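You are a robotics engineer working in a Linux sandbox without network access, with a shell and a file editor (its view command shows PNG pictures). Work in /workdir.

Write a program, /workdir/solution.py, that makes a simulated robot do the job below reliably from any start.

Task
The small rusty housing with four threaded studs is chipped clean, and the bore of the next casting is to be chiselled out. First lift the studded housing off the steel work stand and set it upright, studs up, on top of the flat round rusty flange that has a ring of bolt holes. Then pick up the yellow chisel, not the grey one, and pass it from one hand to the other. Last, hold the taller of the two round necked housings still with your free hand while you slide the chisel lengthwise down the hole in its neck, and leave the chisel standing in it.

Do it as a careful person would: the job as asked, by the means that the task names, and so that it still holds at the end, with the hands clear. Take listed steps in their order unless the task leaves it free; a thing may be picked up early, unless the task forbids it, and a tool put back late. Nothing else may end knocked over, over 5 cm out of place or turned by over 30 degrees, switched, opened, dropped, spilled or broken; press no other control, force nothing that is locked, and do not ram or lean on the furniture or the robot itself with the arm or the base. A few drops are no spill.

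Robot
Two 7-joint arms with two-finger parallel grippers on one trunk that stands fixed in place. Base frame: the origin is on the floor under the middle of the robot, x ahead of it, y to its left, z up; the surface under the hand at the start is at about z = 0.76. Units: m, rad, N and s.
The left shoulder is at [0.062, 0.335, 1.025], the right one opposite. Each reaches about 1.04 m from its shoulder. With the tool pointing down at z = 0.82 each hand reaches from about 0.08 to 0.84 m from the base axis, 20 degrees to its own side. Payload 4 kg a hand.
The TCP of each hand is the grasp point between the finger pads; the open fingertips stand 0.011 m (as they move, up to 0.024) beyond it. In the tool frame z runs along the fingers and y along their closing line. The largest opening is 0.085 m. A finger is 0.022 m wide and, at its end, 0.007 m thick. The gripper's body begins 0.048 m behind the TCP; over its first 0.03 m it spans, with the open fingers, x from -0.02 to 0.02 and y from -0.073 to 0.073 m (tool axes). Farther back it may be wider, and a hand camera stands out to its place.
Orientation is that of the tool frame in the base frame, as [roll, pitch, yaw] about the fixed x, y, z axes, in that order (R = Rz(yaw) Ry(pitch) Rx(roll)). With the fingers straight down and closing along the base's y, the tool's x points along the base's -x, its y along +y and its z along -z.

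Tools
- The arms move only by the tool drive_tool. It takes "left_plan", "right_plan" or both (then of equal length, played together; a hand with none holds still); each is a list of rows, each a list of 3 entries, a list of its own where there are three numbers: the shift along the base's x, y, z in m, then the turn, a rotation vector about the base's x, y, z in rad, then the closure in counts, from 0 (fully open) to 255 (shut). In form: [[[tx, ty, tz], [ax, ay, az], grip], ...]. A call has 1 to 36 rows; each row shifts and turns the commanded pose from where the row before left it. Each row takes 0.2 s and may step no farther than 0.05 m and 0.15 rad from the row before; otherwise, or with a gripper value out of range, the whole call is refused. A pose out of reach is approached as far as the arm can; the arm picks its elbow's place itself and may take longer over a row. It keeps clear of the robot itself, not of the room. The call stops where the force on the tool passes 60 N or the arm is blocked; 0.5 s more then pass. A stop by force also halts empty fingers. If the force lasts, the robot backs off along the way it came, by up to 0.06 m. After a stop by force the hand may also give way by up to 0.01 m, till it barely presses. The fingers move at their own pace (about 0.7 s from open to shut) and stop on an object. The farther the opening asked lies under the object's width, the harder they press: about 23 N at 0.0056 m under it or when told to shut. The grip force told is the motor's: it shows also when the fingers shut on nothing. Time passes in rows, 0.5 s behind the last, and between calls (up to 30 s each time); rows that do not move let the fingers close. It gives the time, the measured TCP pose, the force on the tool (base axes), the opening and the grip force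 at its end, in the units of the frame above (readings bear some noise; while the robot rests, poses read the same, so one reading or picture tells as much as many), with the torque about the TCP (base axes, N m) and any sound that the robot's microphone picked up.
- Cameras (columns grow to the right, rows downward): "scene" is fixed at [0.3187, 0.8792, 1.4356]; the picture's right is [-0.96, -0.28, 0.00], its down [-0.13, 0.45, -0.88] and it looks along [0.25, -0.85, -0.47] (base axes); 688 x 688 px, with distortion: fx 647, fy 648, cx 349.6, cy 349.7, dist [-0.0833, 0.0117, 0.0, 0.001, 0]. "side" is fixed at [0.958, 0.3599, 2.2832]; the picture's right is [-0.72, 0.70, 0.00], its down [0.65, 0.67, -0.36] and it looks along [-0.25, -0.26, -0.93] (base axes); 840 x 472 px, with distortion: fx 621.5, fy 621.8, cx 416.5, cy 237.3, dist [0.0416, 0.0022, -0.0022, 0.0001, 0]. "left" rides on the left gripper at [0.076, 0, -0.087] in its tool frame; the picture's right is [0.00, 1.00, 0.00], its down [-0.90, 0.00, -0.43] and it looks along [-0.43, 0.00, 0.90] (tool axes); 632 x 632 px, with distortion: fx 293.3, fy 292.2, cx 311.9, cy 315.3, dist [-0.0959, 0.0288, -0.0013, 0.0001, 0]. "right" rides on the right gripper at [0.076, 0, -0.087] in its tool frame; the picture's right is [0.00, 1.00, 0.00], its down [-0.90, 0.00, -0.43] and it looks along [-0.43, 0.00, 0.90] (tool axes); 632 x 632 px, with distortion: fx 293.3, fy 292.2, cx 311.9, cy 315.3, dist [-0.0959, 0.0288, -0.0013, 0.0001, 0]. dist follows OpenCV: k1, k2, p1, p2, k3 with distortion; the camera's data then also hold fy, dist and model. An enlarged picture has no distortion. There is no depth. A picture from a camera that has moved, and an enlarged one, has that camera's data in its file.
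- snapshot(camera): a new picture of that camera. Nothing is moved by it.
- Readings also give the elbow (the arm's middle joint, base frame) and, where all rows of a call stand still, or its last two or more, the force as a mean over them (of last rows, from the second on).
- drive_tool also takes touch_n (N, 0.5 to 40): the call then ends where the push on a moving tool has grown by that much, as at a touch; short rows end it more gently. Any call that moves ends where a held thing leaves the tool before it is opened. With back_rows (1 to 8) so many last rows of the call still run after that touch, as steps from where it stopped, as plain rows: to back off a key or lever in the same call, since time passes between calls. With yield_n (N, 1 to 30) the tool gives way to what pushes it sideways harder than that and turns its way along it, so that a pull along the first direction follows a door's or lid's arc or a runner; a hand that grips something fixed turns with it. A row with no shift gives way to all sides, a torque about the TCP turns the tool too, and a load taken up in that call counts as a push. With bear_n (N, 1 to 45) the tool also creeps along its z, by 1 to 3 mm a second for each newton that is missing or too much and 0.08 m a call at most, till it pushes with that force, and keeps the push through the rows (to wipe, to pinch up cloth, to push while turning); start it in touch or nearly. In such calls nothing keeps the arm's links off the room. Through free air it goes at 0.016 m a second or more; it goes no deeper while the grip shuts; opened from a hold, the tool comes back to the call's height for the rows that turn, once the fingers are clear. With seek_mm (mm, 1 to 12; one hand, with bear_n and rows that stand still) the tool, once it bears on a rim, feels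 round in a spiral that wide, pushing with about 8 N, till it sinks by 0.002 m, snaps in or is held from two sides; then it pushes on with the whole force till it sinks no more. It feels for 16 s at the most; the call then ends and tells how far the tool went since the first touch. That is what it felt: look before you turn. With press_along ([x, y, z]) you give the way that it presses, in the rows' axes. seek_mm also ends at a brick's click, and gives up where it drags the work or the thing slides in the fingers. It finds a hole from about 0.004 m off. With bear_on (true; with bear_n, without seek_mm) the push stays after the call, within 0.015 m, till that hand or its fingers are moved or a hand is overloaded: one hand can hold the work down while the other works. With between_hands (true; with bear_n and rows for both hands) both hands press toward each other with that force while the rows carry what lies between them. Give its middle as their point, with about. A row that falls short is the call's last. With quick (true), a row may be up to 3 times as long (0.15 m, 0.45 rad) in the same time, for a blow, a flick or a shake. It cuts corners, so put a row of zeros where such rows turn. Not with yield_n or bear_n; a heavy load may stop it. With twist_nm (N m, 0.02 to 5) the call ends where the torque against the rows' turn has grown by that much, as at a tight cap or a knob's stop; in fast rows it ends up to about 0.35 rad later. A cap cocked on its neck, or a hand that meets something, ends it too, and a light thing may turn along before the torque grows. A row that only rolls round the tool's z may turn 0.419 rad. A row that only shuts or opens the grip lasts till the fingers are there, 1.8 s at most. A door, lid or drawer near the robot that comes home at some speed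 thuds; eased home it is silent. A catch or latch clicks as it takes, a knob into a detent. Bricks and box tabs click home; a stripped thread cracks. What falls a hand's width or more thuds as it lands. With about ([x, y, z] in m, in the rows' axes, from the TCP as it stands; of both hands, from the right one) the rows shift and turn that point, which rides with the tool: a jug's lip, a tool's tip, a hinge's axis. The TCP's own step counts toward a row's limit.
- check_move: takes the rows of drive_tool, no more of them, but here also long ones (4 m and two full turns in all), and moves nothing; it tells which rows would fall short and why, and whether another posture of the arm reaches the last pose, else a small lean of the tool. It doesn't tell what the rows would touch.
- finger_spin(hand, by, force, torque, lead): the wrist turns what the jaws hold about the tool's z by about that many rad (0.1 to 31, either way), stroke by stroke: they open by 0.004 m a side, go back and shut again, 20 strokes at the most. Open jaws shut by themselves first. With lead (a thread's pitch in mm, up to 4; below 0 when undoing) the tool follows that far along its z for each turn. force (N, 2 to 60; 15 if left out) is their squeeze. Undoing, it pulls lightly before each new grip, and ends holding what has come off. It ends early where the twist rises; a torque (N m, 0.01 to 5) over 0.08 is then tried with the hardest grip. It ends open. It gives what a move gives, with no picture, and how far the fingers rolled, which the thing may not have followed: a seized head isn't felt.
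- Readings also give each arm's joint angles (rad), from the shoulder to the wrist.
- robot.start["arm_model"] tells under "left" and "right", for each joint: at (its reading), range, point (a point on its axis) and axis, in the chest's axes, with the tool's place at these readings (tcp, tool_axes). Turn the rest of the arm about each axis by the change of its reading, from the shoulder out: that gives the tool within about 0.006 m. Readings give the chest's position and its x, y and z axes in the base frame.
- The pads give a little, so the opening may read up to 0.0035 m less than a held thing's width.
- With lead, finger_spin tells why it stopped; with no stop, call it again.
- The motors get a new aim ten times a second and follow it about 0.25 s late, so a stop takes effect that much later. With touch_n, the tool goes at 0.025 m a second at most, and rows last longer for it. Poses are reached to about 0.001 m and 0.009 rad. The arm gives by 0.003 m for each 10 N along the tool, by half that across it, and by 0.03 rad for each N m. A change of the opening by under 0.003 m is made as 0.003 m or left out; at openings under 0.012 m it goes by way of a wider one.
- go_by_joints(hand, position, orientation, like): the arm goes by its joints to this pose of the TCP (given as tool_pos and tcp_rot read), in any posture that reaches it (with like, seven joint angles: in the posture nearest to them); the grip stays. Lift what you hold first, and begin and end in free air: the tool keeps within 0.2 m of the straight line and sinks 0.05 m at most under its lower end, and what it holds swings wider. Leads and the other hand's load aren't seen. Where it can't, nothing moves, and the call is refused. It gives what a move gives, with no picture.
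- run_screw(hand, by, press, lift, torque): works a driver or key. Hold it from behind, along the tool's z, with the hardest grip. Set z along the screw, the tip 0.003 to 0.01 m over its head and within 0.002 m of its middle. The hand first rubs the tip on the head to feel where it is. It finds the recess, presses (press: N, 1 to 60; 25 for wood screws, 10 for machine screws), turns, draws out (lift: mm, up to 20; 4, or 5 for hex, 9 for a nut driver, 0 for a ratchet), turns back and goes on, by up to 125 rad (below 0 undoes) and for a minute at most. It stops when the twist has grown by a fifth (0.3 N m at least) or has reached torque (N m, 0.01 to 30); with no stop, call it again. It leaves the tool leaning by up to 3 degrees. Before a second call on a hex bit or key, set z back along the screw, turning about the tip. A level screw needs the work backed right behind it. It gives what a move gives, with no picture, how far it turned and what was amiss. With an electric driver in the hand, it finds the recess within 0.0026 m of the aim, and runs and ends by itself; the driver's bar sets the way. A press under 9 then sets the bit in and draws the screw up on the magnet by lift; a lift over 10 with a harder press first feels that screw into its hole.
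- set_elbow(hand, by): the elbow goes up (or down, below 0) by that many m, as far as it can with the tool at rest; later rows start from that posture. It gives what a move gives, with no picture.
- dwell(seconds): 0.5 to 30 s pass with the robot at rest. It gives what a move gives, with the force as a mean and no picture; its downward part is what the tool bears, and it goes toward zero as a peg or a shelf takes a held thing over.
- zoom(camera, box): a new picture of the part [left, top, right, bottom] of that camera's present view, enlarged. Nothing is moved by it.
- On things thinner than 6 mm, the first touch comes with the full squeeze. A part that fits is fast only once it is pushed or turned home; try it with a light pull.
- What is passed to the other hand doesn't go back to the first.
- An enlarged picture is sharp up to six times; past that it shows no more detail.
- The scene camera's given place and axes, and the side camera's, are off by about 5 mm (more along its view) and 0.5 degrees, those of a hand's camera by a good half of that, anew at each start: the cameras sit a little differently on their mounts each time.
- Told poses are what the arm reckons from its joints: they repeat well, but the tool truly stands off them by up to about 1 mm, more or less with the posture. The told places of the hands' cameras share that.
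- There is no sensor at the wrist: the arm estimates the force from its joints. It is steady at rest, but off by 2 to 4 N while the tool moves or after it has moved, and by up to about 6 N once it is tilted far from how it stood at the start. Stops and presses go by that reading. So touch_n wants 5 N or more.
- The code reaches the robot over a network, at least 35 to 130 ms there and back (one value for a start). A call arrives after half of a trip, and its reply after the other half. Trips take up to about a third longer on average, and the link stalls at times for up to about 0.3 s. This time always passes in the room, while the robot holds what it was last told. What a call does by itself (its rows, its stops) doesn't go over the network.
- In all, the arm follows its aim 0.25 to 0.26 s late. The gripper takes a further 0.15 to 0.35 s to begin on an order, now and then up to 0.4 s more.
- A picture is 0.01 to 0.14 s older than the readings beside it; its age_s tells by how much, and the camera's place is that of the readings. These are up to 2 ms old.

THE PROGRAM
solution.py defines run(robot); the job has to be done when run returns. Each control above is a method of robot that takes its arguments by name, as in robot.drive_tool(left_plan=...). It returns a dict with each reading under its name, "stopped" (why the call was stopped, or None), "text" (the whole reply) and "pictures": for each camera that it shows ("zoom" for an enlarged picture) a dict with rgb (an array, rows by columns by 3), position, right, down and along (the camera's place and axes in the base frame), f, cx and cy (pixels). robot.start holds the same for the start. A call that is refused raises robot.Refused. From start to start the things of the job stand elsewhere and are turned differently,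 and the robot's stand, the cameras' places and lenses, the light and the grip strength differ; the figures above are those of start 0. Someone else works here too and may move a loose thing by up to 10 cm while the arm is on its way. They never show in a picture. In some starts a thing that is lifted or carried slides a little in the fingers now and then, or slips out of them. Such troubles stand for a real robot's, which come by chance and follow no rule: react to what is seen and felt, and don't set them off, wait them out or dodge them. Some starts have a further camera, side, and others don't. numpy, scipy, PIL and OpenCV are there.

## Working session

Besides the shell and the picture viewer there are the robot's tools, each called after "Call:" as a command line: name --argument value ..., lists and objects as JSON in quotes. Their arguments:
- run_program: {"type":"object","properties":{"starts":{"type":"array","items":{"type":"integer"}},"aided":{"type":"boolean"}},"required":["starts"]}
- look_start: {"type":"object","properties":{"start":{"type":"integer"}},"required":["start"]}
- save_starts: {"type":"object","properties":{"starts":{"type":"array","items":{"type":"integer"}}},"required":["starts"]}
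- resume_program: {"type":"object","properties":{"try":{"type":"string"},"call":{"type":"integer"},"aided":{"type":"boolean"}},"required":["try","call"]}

Start 0 reads:
time_s: 0.0
left_tool_pos: [0.3355, 0.1695, 1.2123]
left_tcp_rot: [3.141, 0.0, 3.14]
left_force: [0.0, 0.0, 0.0]
left_wrist_torque: [0.0, 0.0, 0.0]
left_gripper_width: 0.0853
left_grasp_force: 0.2
left_joint angles: [0.431, 0.037, -0.096, 1.29, 0.003, 1.817, 2.615]
left_elbow: [0.0759, 0.3291, 1.445]
right_tool_pos: [0.3536, -0.127, 1.1609]
right_tcp_rot: [-3.142, 0.0, -3.138]
right_force: [0.0, 0.0, 0.0]
right_wrist_torque: [0.0, 0.0, 0.0]
right_gripper_width: 0.0853
right_grasp_force: 0.0
right_joint angles: [0.543, 0.106, -0.068, 1.377, 0.007, 1.658, 2.534]
right_elbow: [0.101, -0.3118, 1.443]
chest position: [-0.0001, 0.0001, 1.0248]
chest axes: [[1.0, -0.0002, 0.0], [0.0002, 1.0, 0.0], [0.0, 0.0, 1.0]]
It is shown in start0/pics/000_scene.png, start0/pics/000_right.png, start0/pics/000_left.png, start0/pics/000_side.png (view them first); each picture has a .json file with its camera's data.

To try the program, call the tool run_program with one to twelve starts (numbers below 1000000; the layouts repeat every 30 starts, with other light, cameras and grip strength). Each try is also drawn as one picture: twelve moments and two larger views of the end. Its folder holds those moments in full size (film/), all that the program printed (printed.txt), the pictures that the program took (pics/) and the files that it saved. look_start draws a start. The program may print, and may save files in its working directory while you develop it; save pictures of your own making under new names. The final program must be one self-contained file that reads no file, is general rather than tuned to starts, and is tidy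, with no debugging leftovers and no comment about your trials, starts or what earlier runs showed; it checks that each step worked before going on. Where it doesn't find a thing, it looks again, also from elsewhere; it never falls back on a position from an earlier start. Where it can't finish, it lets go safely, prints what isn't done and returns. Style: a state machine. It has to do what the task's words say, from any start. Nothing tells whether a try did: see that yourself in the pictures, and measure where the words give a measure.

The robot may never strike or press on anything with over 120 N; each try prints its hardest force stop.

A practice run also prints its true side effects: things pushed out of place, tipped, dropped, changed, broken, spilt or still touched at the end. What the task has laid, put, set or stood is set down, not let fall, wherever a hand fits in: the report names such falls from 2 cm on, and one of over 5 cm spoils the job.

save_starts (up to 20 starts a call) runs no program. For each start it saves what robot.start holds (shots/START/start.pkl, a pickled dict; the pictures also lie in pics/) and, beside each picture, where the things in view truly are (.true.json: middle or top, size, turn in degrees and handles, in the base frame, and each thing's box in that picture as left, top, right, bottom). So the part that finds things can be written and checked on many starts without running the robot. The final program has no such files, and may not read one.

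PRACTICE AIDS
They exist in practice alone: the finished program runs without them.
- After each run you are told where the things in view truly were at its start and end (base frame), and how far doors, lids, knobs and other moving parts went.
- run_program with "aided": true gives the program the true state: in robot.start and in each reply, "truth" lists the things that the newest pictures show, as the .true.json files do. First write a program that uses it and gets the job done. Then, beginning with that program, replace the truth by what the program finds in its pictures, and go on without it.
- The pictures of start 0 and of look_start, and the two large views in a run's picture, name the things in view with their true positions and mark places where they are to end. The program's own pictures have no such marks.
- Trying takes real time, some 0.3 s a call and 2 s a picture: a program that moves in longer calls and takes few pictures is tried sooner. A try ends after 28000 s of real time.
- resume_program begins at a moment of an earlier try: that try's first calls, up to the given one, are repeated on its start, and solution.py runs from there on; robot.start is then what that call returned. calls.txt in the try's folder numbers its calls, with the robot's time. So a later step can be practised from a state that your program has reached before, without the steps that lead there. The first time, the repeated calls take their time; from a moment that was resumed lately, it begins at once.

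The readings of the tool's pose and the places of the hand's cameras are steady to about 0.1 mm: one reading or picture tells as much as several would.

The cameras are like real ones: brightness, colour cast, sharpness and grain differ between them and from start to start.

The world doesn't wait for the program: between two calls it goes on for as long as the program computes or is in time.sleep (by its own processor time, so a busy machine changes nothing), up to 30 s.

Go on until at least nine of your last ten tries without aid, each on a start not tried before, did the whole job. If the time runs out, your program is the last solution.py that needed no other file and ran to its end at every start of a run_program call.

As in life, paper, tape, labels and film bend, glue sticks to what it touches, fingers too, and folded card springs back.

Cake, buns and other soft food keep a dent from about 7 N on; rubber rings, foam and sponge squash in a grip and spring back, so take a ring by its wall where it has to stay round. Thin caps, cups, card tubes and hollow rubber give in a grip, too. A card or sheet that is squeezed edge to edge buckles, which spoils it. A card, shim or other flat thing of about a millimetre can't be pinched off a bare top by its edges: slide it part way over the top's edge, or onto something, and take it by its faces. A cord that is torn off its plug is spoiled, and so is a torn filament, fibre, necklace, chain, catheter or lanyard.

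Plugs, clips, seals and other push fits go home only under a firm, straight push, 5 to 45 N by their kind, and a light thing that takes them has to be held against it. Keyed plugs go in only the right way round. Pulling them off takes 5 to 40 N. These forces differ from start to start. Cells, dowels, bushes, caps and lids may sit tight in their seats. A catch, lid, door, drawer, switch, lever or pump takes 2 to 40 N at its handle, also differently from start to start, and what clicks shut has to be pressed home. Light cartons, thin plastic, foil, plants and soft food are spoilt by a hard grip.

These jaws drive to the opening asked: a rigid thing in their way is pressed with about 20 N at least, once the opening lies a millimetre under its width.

```bash
cd /workdir && ls -laR . | head -50 && cat start0/pics/*.json && nproc && python3 -c "import cv2, scipy, numpy; print(cv2.__version__, scipy.__version__, numpy.__version__)"; pip list 2>/dev/null | head -80
```

```text
.:
total 16
drwxr-xr-x  4 agent agent 4096 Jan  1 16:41 .
drwxr-xr-x 22 root  root  4096 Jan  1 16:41 ..
drwxr-xr-x  2 agent agent 4096 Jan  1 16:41 pics
drwxr-xr-x  3 agent agent 4096 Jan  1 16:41 start0

./pics:
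total 8
drwxr-xr-x 2 agent agent 4096 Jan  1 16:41 .
drwxr-xr-x 4 agent agent 4096 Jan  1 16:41 ..

./start0:
total 12
drwxr-xr-x 3 agent agent 4096 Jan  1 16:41 .
drwxr-xr-x 4 agent agent 4096 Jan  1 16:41 ..
drwxr-xr-x 2 agent agent 4096 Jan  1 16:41 pics

./start0/pics:
total 2308
drwxr-xr-x 2 agent agent   4096 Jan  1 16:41 .
drwxr-xr-x 3 agent agent   4096 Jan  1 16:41 ..
-rw-r--r-- 1 agent agent    274 Jan  1  1970 000_left.json
-rw-r--r-- 1 agent agent 502809 Jan  1  1970 000_left.png
-rw-r--r-- 1 agent agent    273 Jan  1  1970 000_right.json
-rw-r--r-- 1 agent agent 497172 Jan  1  1970 000_right.png
-rw-r--r-- 1 agent agent    272 Jan  1  1970 000_scene.json
-rw-r--r-- 1 agent agent 710691 Jan  1  1970 000_scene.png
-rw-r--r-- 1 agent agent    274 Jan  1  1970 000_side.json
-rw-r--r-- 1 agent agent 620526 Jan  1  1970 000_side.png
{"position": [0.2599, 0.169, 1.2991], "right": [0.0013, 1.0, 0.0003], "down": [0.9029, -0.0013, 0.4297], "along": [0.4297, -0.0003, -0.9029], "f": 293.3, "cx": 311.9, "cy": 315.3, "fy": 292.2, "dist": [-0.0959, 0.0288, -0.0013, 0.0001, 0], "model": "radial", "age_s": 0.039}{"position": [0.2771, -0.1275, 1.2473], "right": [-0.0022, 1.0, 0.0001], "down": [0.9028, 0.002, 0.4301], "along": [0.4301, 0.001, -0.9028], "f": 293.3, "cx": 311.9, "cy": 315.3, "fy": 292.2, "dist": [-0.0959, 0.0288, -0.0013, 0.0001, 0], "model": "radial", "age_s": 0.019}{"position": [0.3187, 0.8792, 1.4356], "right": [-0.9589, -0.2838, 0.0], "down": [-0.1335, 0.451, -0.8825], "along": [0.2504, -0.8462, -0.4703], "f": 647.0, "cx": 349.6, "cy": 349.7, "fy": 648.0, "dist": [-0.0833, 0.0117, 0.0, 0.001, 0], "model": "radial", "age_s": 0.094}{"position": [0.958, 0.3599, 2.2832], "right": [-0.7184, 0.6957, 0.0], "down": [0.6477, 0.6689, -0.3648], "along": [-0.2538, -0.262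, -0.9311], "f": 621.5, "cx": 416.5, "cy": 237.3, "fy": 621.8, "dist": [0.0416, 0.0022, -0.0022, 0.0001, 0], "model": "radial", "age_s": 0.116}2
4.12.0 1.16.1 2.3.5
```

View /workdir/start0/pics/000_scene.png

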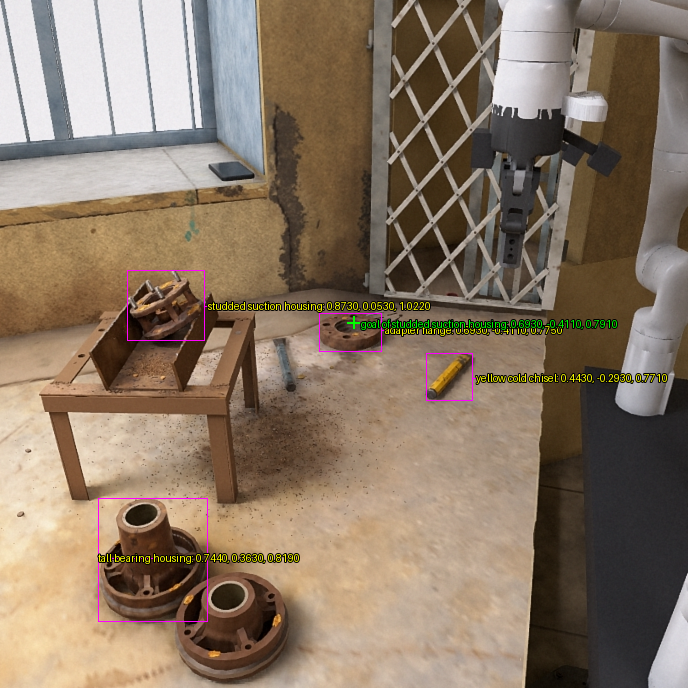

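View /workdir/start0/pics/000_right.png

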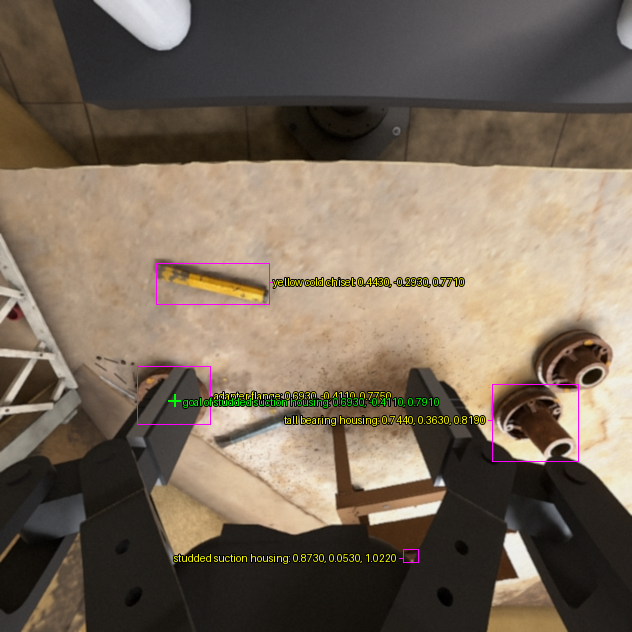

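View /workdir/start0/pics/000_left.png

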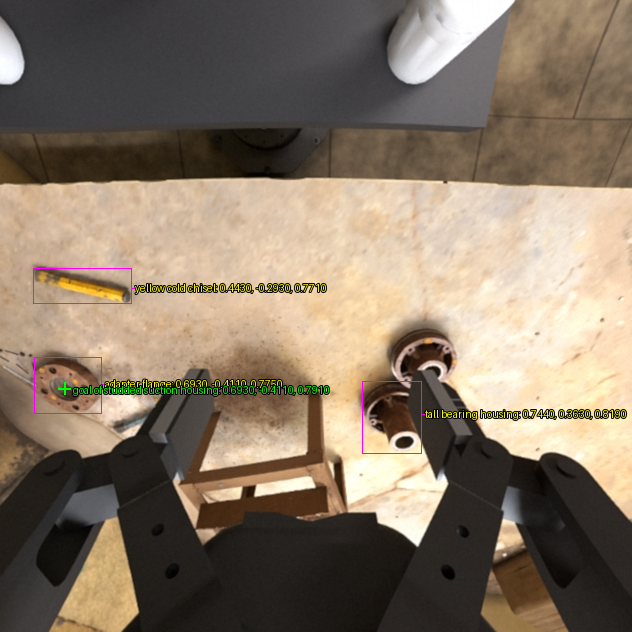

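View /workdir/start0/pics/000_side.png

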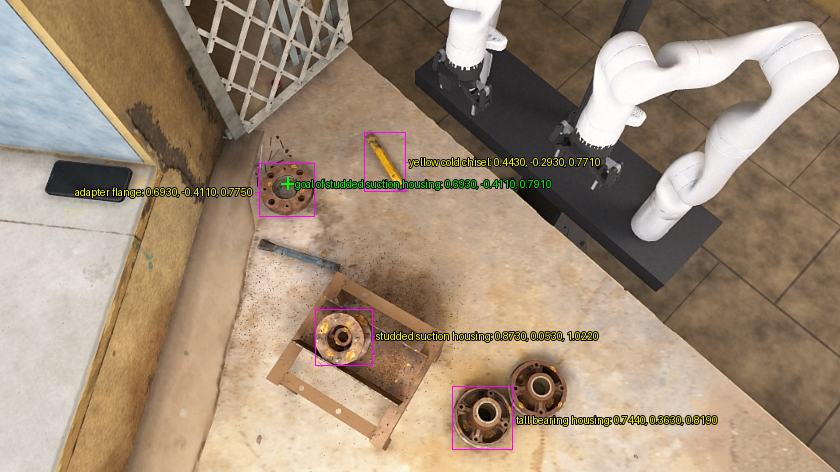

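Call:
save_starts --starts '[0,1,2,3,4,5,6,7,8,9,10,11,12,13,14,15,16,17,18,19]'

```text
shots/0: start.pkl, pics/000_scene.true.json, pics/000_right.true.json, pics/000_left.true.json, pics/000_side.true.json
shots/1: start.pkl, pics/000_scene.true.json, pics/000_right.true.json, pics/000_left.true.json, pics/000_side.true.json
shots/2: start.pkl, pics/000_scene.true.json, pics/000_right.true.json, pics/000_left.true.json, pics/000_side.true.json
shots/3: start.pkl, pics/000_scene.true.json, pics/000_right.true.json, pics/000_left.true.json, pics/000_side.true.json
shots/4: start.pkl, pics/000_scene.true.json, pics/000_right.true.json, pics/000_left.true.json, pics/000_side.true.json
shots/5: start.pkl, pics/000_scene.true.json, pics/000_right.true.json, pics/000_left.true.json, pics/000_side.true.json
shots/6: start.pkl, pics/000_scene.true.json, pics/000_right.true.json, pics/000_left.true.json, pics/000_side.true.json
shots/7: start.pkl, pics/000_scene.true.json, pics/000_right.true.json, pics/000_left.true.json, pics/000_side.true.json
shots/8: start.pkl, pics/000_scene.true.json, pics/000_right.true.json, pics/000_left.true.json, pics/000_side.true.json
shots/9: start.pkl, pics/000_scene.true.json, pics/000_right.true.json, pics/000_left.true.json, pics/000_side.true.json
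shots/10: start.pkl, pics/000_scene.true.json, pics/000_right.true.json, pics/000_left.true.json, pics/000_side.true.json
shots/11: start.pkl, pics/000_scene.true.json, pics/000_right.true.json, pics/000_left.true.json, pics/000_side.true.json
shots/12: start.pkl, pics/000_scene.true.json, pics/000_right.true.json, pics/000_left.true.json, pics/000_side.true.json
shots/13: start.pkl, pics/000_scene.true.json, pics/000_right.true.json, pics/000_left.true.json, pics/000_side.true.json
shots/14: start.pkl, pics/000_scene.true.json, pics/000_right.true.json, pics/000_left.true.json, pics/000_side.true.json
shots/15: start.pkl, pics/000_scene.true.json, pics/000_right.true.json, pics/000_left.true.json, pics/000_side.true.json
shots/16: start.pkl, pics/000_scene.true.json, pics/000_right.true.json, pics/000_left.true.json, pics/000_side.true.json
shots/17: start.pkl, pics/000_scene.true.json, pics/000_right.true.json, pics/000_left.true.json, pics/000_side.true.json
shots/18: start.pkl, pics/000_scene.true.json, pics/000_right.true.json, pics/000_left.true.json, pics/000_side.true.json
shots/19: start.pkl, pics/000_scene.true.json, pics/000_right.true.json, pics/000_left.true.json, pics/000_side.true.json
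```

Call:
save_starts --starts '[20,21,22,23,24,25,26,27,28,29,30,31,32,33,34,35,36,37,38,39]'

```text
shots/20: start.pkl, pics/000_scene.true.json, pics/000_right.true.json, pics/000_left.true.json, pics/000_side.true.json
shots/21: start.pkl, pics/000_scene.true.json, pics/000_right.true.json, pics/000_left.true.json, pics/000_side.true.json
shots/22: start.pkl, pics/000_scene.true.json, pics/000_right.true.json, pics/000_left.true.json, pics/000_side.true.json
shots/23: start.pkl, pics/000_scene.true.json, pics/000_right.true.json, pics/000_left.true.json, pics/000_side.true.json
shots/24: start.pkl, pics/000_scene.true.json, pics/000_right.true.json, pics/000_left.true.json, pics/000_side.true.json
shots/25: start.pkl, pics/000_scene.true.json, pics/000_right.true.json, pics/000_left.true.json, pics/000_side.true.json
shots/26: start.pkl, pics/000_scene.true.json, pics/000_right.true.json, pics/000_left.true.json, pics/000_side.true.json
shots/27: start.pkl, pics/000_scene.true.json, pics/000_right.true.json, pics/000_left.true.json, pics/000_side.true.json
shots/28: start.pkl, pics/000_scene.true.json, pics/000_right.true.json, pics/000_left.true.json, pics/000_side.true.json
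shots/29: start.pkl, pics/000_scene.true.json, pics/000_right.true.json, pics/000_left.true.json, pics/000_side.true.json
shots/30: start.pkl, pics/000_scene.true.json, pics/000_right.true.json, pics/000_left.true.json, pics/000_side.true.json
shots/31: start.pkl, pics/000_scene.true.json, pics/000_right.true.json, pics/000_left.true.json, pics/000_side.true.json
shots/32: start.pkl, pics/000_scene.true.json, pics/000_right.true.json, pics/000_left.true.json, pics/000_side.true.json
shots/33: start.pkl, pics/000_scene.true.json, pics/000_right.true.json, pics/000_left.true.json, pics/000_side.true.json
shots/34: start.pkl, pics/000_scene.true.json, pics/000_right.true.json, pics/000_left.true.json, pics/000_side.true.json
shots/35: start.pkl, pics/000_scene.true.json, pics/000_right.true.json, pics/000_left.true.json, pics/000_side.true.json
shots/36: start.pkl, pics/000_scene.true.json, pics/000_right.true.json, pics/000_left.true.json, pics/000_side.true.json
shots/37: start.pkl, pics/000_scene.true.json, pics/000_right.true.json, pics/000_left.true.json, pics/000_side.true.json
shots/38: start.pkl, pics/000_scene.true.json, pics/000_right.true.json, pics/000_left.true.json, pics/000_side.true.json
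shots/39: start.pkl, pics/000_scene.true.json, pics/000_right.true.json, pics/000_left.true.json, pics/000_side.true.json
```

```bash
cd /workdir && ls shots/0 shots/0/pics; for c in scene side left right; do cat shots/0/pics/000_$c.true.json; echo; done; python3 -c "
import pickle
d=pickle.load(open('shots/0/start.pkl','rb'))
for k,v in d.items():
    if k=='pictures':
        for c,p in v.items(): print(c,{a:(b if a!='rgb' else b.shape) for a,b in p.items()})
    else: print(k,repr(v))
"
```

```text
shots/0:
pics
start.pkl

shots/0/pics:
000_left.json
000_left.png
000_left.true.json
000_right.json
000_right.png
000_right.true.json
000_scene.json
000_scene.png
000_scene.true.json
000_side.json
000_side.png
000_side.true.json
{"time_s": 0.0, "things": [{"name": "studded suction housing", "centre": [0.873, 0.053, 1.022], "size": [0.11, 0.11, 0.074], "yaw": -87.0, "tilt": 25, "foot_top_z": [0.961, 1.084], "box": [127, 270, 204, 340]}, {"name": "adapter flange", "centre": [0.693, -0.411, 0.775], "size": [0.142, 0.142, 0.03], "yaw": -82.0, "tilt": 0, "foot_top_z": [0.76, 0.79], "box": [319, 313, 381, 351]}, {"name": "yellow cold chisel", "centre": [0.443, -0.293, 0.771], "size": [0.196, 0.027, 0.022], "yaw": -104.0, "tilt": 0, "foot_top_z": [0.759, 0.782], "box": [426, 353, 472, 400]}, {"name": "tall bearing housing", "centre": [0.744, 0.363, 0.819], "size": [0.137, 0.137, 0.118], "yaw": -65.0, "tilt": 0, "foot_top_z": [0.76, 0.878], "box": [98, 498, 207, 621]}, {"name": "tall housing bush", "top": [0.744, 0.363, 0.76], "size": [0.04, 0.04], "yaw": -90.0}]}
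{"time_s": 0.0, "things": [{"name": "studded suction housing", "centre": [0.873, 0.053, 1.022], "size": [0.11, 0.11, 0.074], "yaw": -87.0, "tilt": 25, "foot_top_z": [0.961, 1.084], "box": [315, 309, 372, 365]}, {"name": "adapter flange", "centre": [0.693, -0.411, 0.775], "size": [0.142, 0.142, 0.03], "yaw": -82.0, "tilt": 0, "foot_top_z": [0.76, 0.79], "box": [259, 163, 314, 216]}, {"name": "yellow cold chisel", "centre": [0.443, -0.293, 0.771], "size": [0.196, 0.027, 0.022], "yaw": -104.0, "tilt": 0, "foot_top_z": [0.759, 0.782], "box": [364, 132, 405, 191]}, {"name": "tall bearing housing", "centre": [0.744, 0.363, 0.819], "size": [0.137, 0.137, 0.118], "yaw": -65.0, "tilt": 0, "foot_top_z": [0.76, 0.878], "box": [452, 386, 512, 449]}, {"name": "tall housing bush", "top": [0.744, 0.363, 0.76], "size": [0.04, 0.04], "yaw": -90.0}]}
{"time_s": 0.0, "things": [{"name": "studded suction housing", "centre": [0.873, 0.053, 1.022], "size": [0.11, 0.11, 0.074], "yaw": -87.0, "tilt": 25, "foot_top_z": [0.961, 1.084]}, {"name": "adapter flange", "centre": [0.693, -0.411, 0.775], "size": [0.142, 0.142, 0.03], "yaw": -82.0, "tilt": 0, "foot_top_z": [0.76, 0.79], "box": [34, 357, 101, 413]}, {"name": "yellow cold chisel", "centre": [0.443, -0.293, 0.771], "size": [0.196, 0.027, 0.022], "yaw": -104.0, "tilt": 0, "foot_top_z": [0.759, 0.782], "box": [33, 268, 131, 303]}, {"name": "tall bearing housing", "centre": [0.744, 0.363, 0.819], "size": [0.137, 0.137, 0.118], "yaw": -65.0, "tilt": 0, "foot_top_z": [0.76, 0.878], "box": [362, 381, 421, 453]}, {"name": "tall housing bush", "top": [0.744, 0.363, 0.76], "size": [0.04, 0.04], "yaw": -90.0}]}
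{"time_s": 0.0, "things": [{"name": "studded suction housing", "centre": [0.873, 0.053, 1.022], "size": [0.11, 0.11, 0.074], "yaw": -87.0, "tilt": 25, "foot_top_z": [0.961, 1.084], "box": [403, 549, 418, 562]}, {"name": "adapter flange", "centre": [0.693, -0.411, 0.775], "size": [0.142, 0.142, 0.03], "yaw": -82.0, "tilt": 0, "foot_top_z": [0.76, 0.79], "box": [137, 366, 210, 424]}, {"name": "yellow cold chisel", "centre": [0.443, -0.293, 0.771], "size": [0.196, 0.027, 0.022], "yaw": -104.0, "tilt": 0, "foot_top_z": [0.759, 0.782], "box": [156, 263, 269, 304]}, {"name": "tall bearing housing", "centre": [0.744, 0.363, 0.819], "size": [0.137, 0.137, 0.118], "yaw": -65.0, "tilt": 0, "foot_top_z": [0.76, 0.878], "box": [492, 384, 578, 461]}, {"name": "tall housing bush", "top": [0.744, 0.363, 0.76], "size": [0.04, 0.04], "yaw": -90.0}]}
stopped None
text 'time_s: 0.0\nleft_tool_pos: [0.3355, 0.1695, 1.2123]\nleft_tcp_rot: [3.141, 0.0, 3.14]\nleft_force: [0.0, 0.0, 0.0]\nleft_wrist_torque: [0.0, 0.0, 0.0]\nleft_gripper_width: 0.0853\nleft_grasp_force: 0.2\nleft_joint angles: [0.431, 0.037, -0.096, 1.29, 0.003, 1.817, 2.615]\nleft_elbow: [0.0759, 0.3291, 1.445]\nright_tool_pos: [0.3536, -0.127, 1.1609]\nright_tcp_rot: [-3.142, 0.0, -3.138]\nright_force: [0.0, 0.0, 0.0]\nright_wrist_torque: [0.0, 0.0, 0.0]\nright_gripper_width: 0.0853\nright_grasp_force: 0.0\nright_joint angles: [0.543, 0.106, -0.068, 1.377, 0.007, 1.658, 2.534]\nright_elbow: [0.101, -0.3118, 1.443]\nchest position: [-0.0001, 0.0001, 1.0248]\nchest axes: [[1.0, -0.0002, 0.0], [0.0002, 1.0, 0.0], [0.0, 0.0, 1.0]]'
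time_s 0.0
left_tool_pos [0.3355, 0.1695, 1.2123]
left_tcp_rot [3.141, 0.0, 3.14]
left_force [0.0, 0.0, 0.0]
left_wrist_torque [0.0, 0.0, 0.0]
left_gripper_width 0.0853
left_grasp_force 0.2
left_joint angles [0.431, 0.037, -0.096, 1.29, 0.003, 1.817, 2.615]
left_elbow [0.0759, 0.3291, 1.445]
right_tool_pos [0.3536, -0.127, 1.1609]
right_tcp_rot [-3.142, 0.0, -3.138]
right_force [0.0, 0.0, 0.0]
right_wrist_torque [0.0, 0.0, 0.0]
right_gripper_width 0.0853
right_grasp_force 0.0
right_joint angles [0.543, 0.106, -0.068, 1.377, 0.007, 1.658, 2.534]
right_elbow [0.101, -0.3118, 1.443]
chest position [-0.0001, 0.0001, 1.0248]
chest axes [[1.0, -0.0002, 0.0], [0.0002, 1.0, 0.0], [0.0, 0.0, 1.0]]
scene {'position': array([0.3187, 0.8792, 1.4356]), 'right': array([-0.9589, -0.2838,  0.    ]), 'down': array([-0.1335,  0.451 , -0.8825]), 'along': array([ 0.2504, -0.8462, -0.4703]), 'f': 647.0, 'cx': 349.6, 'cy': 349.7, 'fy': 648.0, 'dist': array([-0.0833,  0.0117,  0.    ,  0.001 ,  0.    ]), 'model': 'radial', 'age_s': 0.094, 'rgb': (688, 688, 3)}
right {'position': array([ 0.2771, -0.1275,  1.2473]), 'right': array([-2.2e-03,  1.0e+00,  1.0e-04]), 'down': array([0.9028, 0.002 , 0.4301]), 'along': array([ 0.4301,  0.001 , -0.9028]), 'f': 293.3, 'cx': 311.9, 'cy': 315.3, 'fy': 292.2, 'dist': array([-0.0959,  0.0288, -0.0013,  0.0001,  0.    ]), 'model': 'radial', 'age_s': 0.019, 'rgb': (632, 632, 3)}
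left {'position': array([0.2599, 0.169 , 1.2991]), 'right': array([1.3e-03, 1.0e+00, 3.0e-04]), 'down': array([ 0.9029, -0.0013,  0.4297]), 'along': array([ 4.297e-01, -3.000e-04, -9.029e-01]), 'f': 293.3, 'cx': 311.9, 'cy': 315.3, 'fy': 292.2, 'dist': array([-0.0959,  0.0288, -0.0013,  0.0001,  0.    ]), 'model': 'radial', 'age_s': 0.039, 'rgb': (632, 632, 3)}
side {'position': array([0.958 , 0.3599, 2.2832]), 'right': array([-0.7184,  0.6957,  0.    ]), 'down': array([ 0.6477,  0.6689, -0.3648]), 'along': array([-0.2538, -0.262 , -0.9311]), 'f': 621.5, 'cx': 416.5, 'cy': 237.3, 'fy': 621.8, 'dist': array([ 0.0416,  0.0022, -0.0022,  0.0001,  0.    ]), 'model': 'radial', 'age_s': 0.116, 'rgb': (472, 840, 3)}
arm_model {'left': {'at': [0.43145, 0.03613, -0.09669, 1.28945, 0.00332, 1.81636, 2.6152], 'range': [[-3.05433, 3.05433], [-2.19911, 2.19911], [-3.05433, 3.05433], [0.03491, 2.53073], [-3.05433, 3.05433], [-2.04204, 2.04204], [-3.05433, 3.05433]], 'point': [[0.06, 0.33, -0.1284], [0.0622, 0.3349, 0.0], [0.0718, 0.3375, 0.2102], [0.0755, 0.3288, 0.4205], [0.2471, 0.2216, 0.4712], [0.3358, 0.1698, 0.4969], [0.3356, 0.1696, 0.3294]], 'axis': [[0.0, 0.0, -1.0], [0.4181, 0.9084, 0.0], [0.0328, -0.0151, 0.9993], [0.5037, 0.8639, -0.0035], [0.8384, -0.4879, 0.2429], [0.503, 0.8643, -0.0003], [-0.0003, -0.0002, -1.0]], 'slides': [False, False, False, False, False, False, False], 'tcp': [0.3356, 0.1696, 0.1874], 'tool_axes': [[-1.0, 0.0008, 0.0003], [0.0008, 1.0, -0.0002], [-0.0003, -0.0002, -1.0]]}, 'right': {'at': [0.54262, 0.10664, -0.06859, 1.37759, 0.0075, 1.65771, 2.53439], 'range': [[-3.05433, 3.05433], [-2.19911, 2.19911], [-3.05433, 3.05433], [0.03491, 2.53073], [-3.05433, 3.05433], [-2.04204, 2.04204], [-3.05433, 3.05433]], 'point': [[0.06, -0.33, -0.1284], [0.0628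, -0.3346, 0.0], [0.0853, -0.3285, 0.2092], [0.1008, -0.3117, 0.4184], [0.2673, -0.1875, 0.4365], [0.3537, -0.1269, 0.4457], [0.3536, -0.1268, 0.2783]], 'axis': [[0.0, 0.0, 1.0], [-0.5164, 0.8563, 0.0], [-0.0912, -0.055, -0.9943], [-0.5735, 0.8192, 0.0073], [-0.8165, -0.5709, -0.0867], [-0.573, 0.8196, -0.0002], [-0.0001, 0.0002, 1.0]], 'slides': [False, False, False, False, False, False, False], 'tcp': [0.3536, -0.1268, 0.1362], 'tool_axes': [[-1.0, -0.003, -0.0001], [-0.003, 1.0, -0.0002], [0.0001, -0.0002, -1.0]]}}
```

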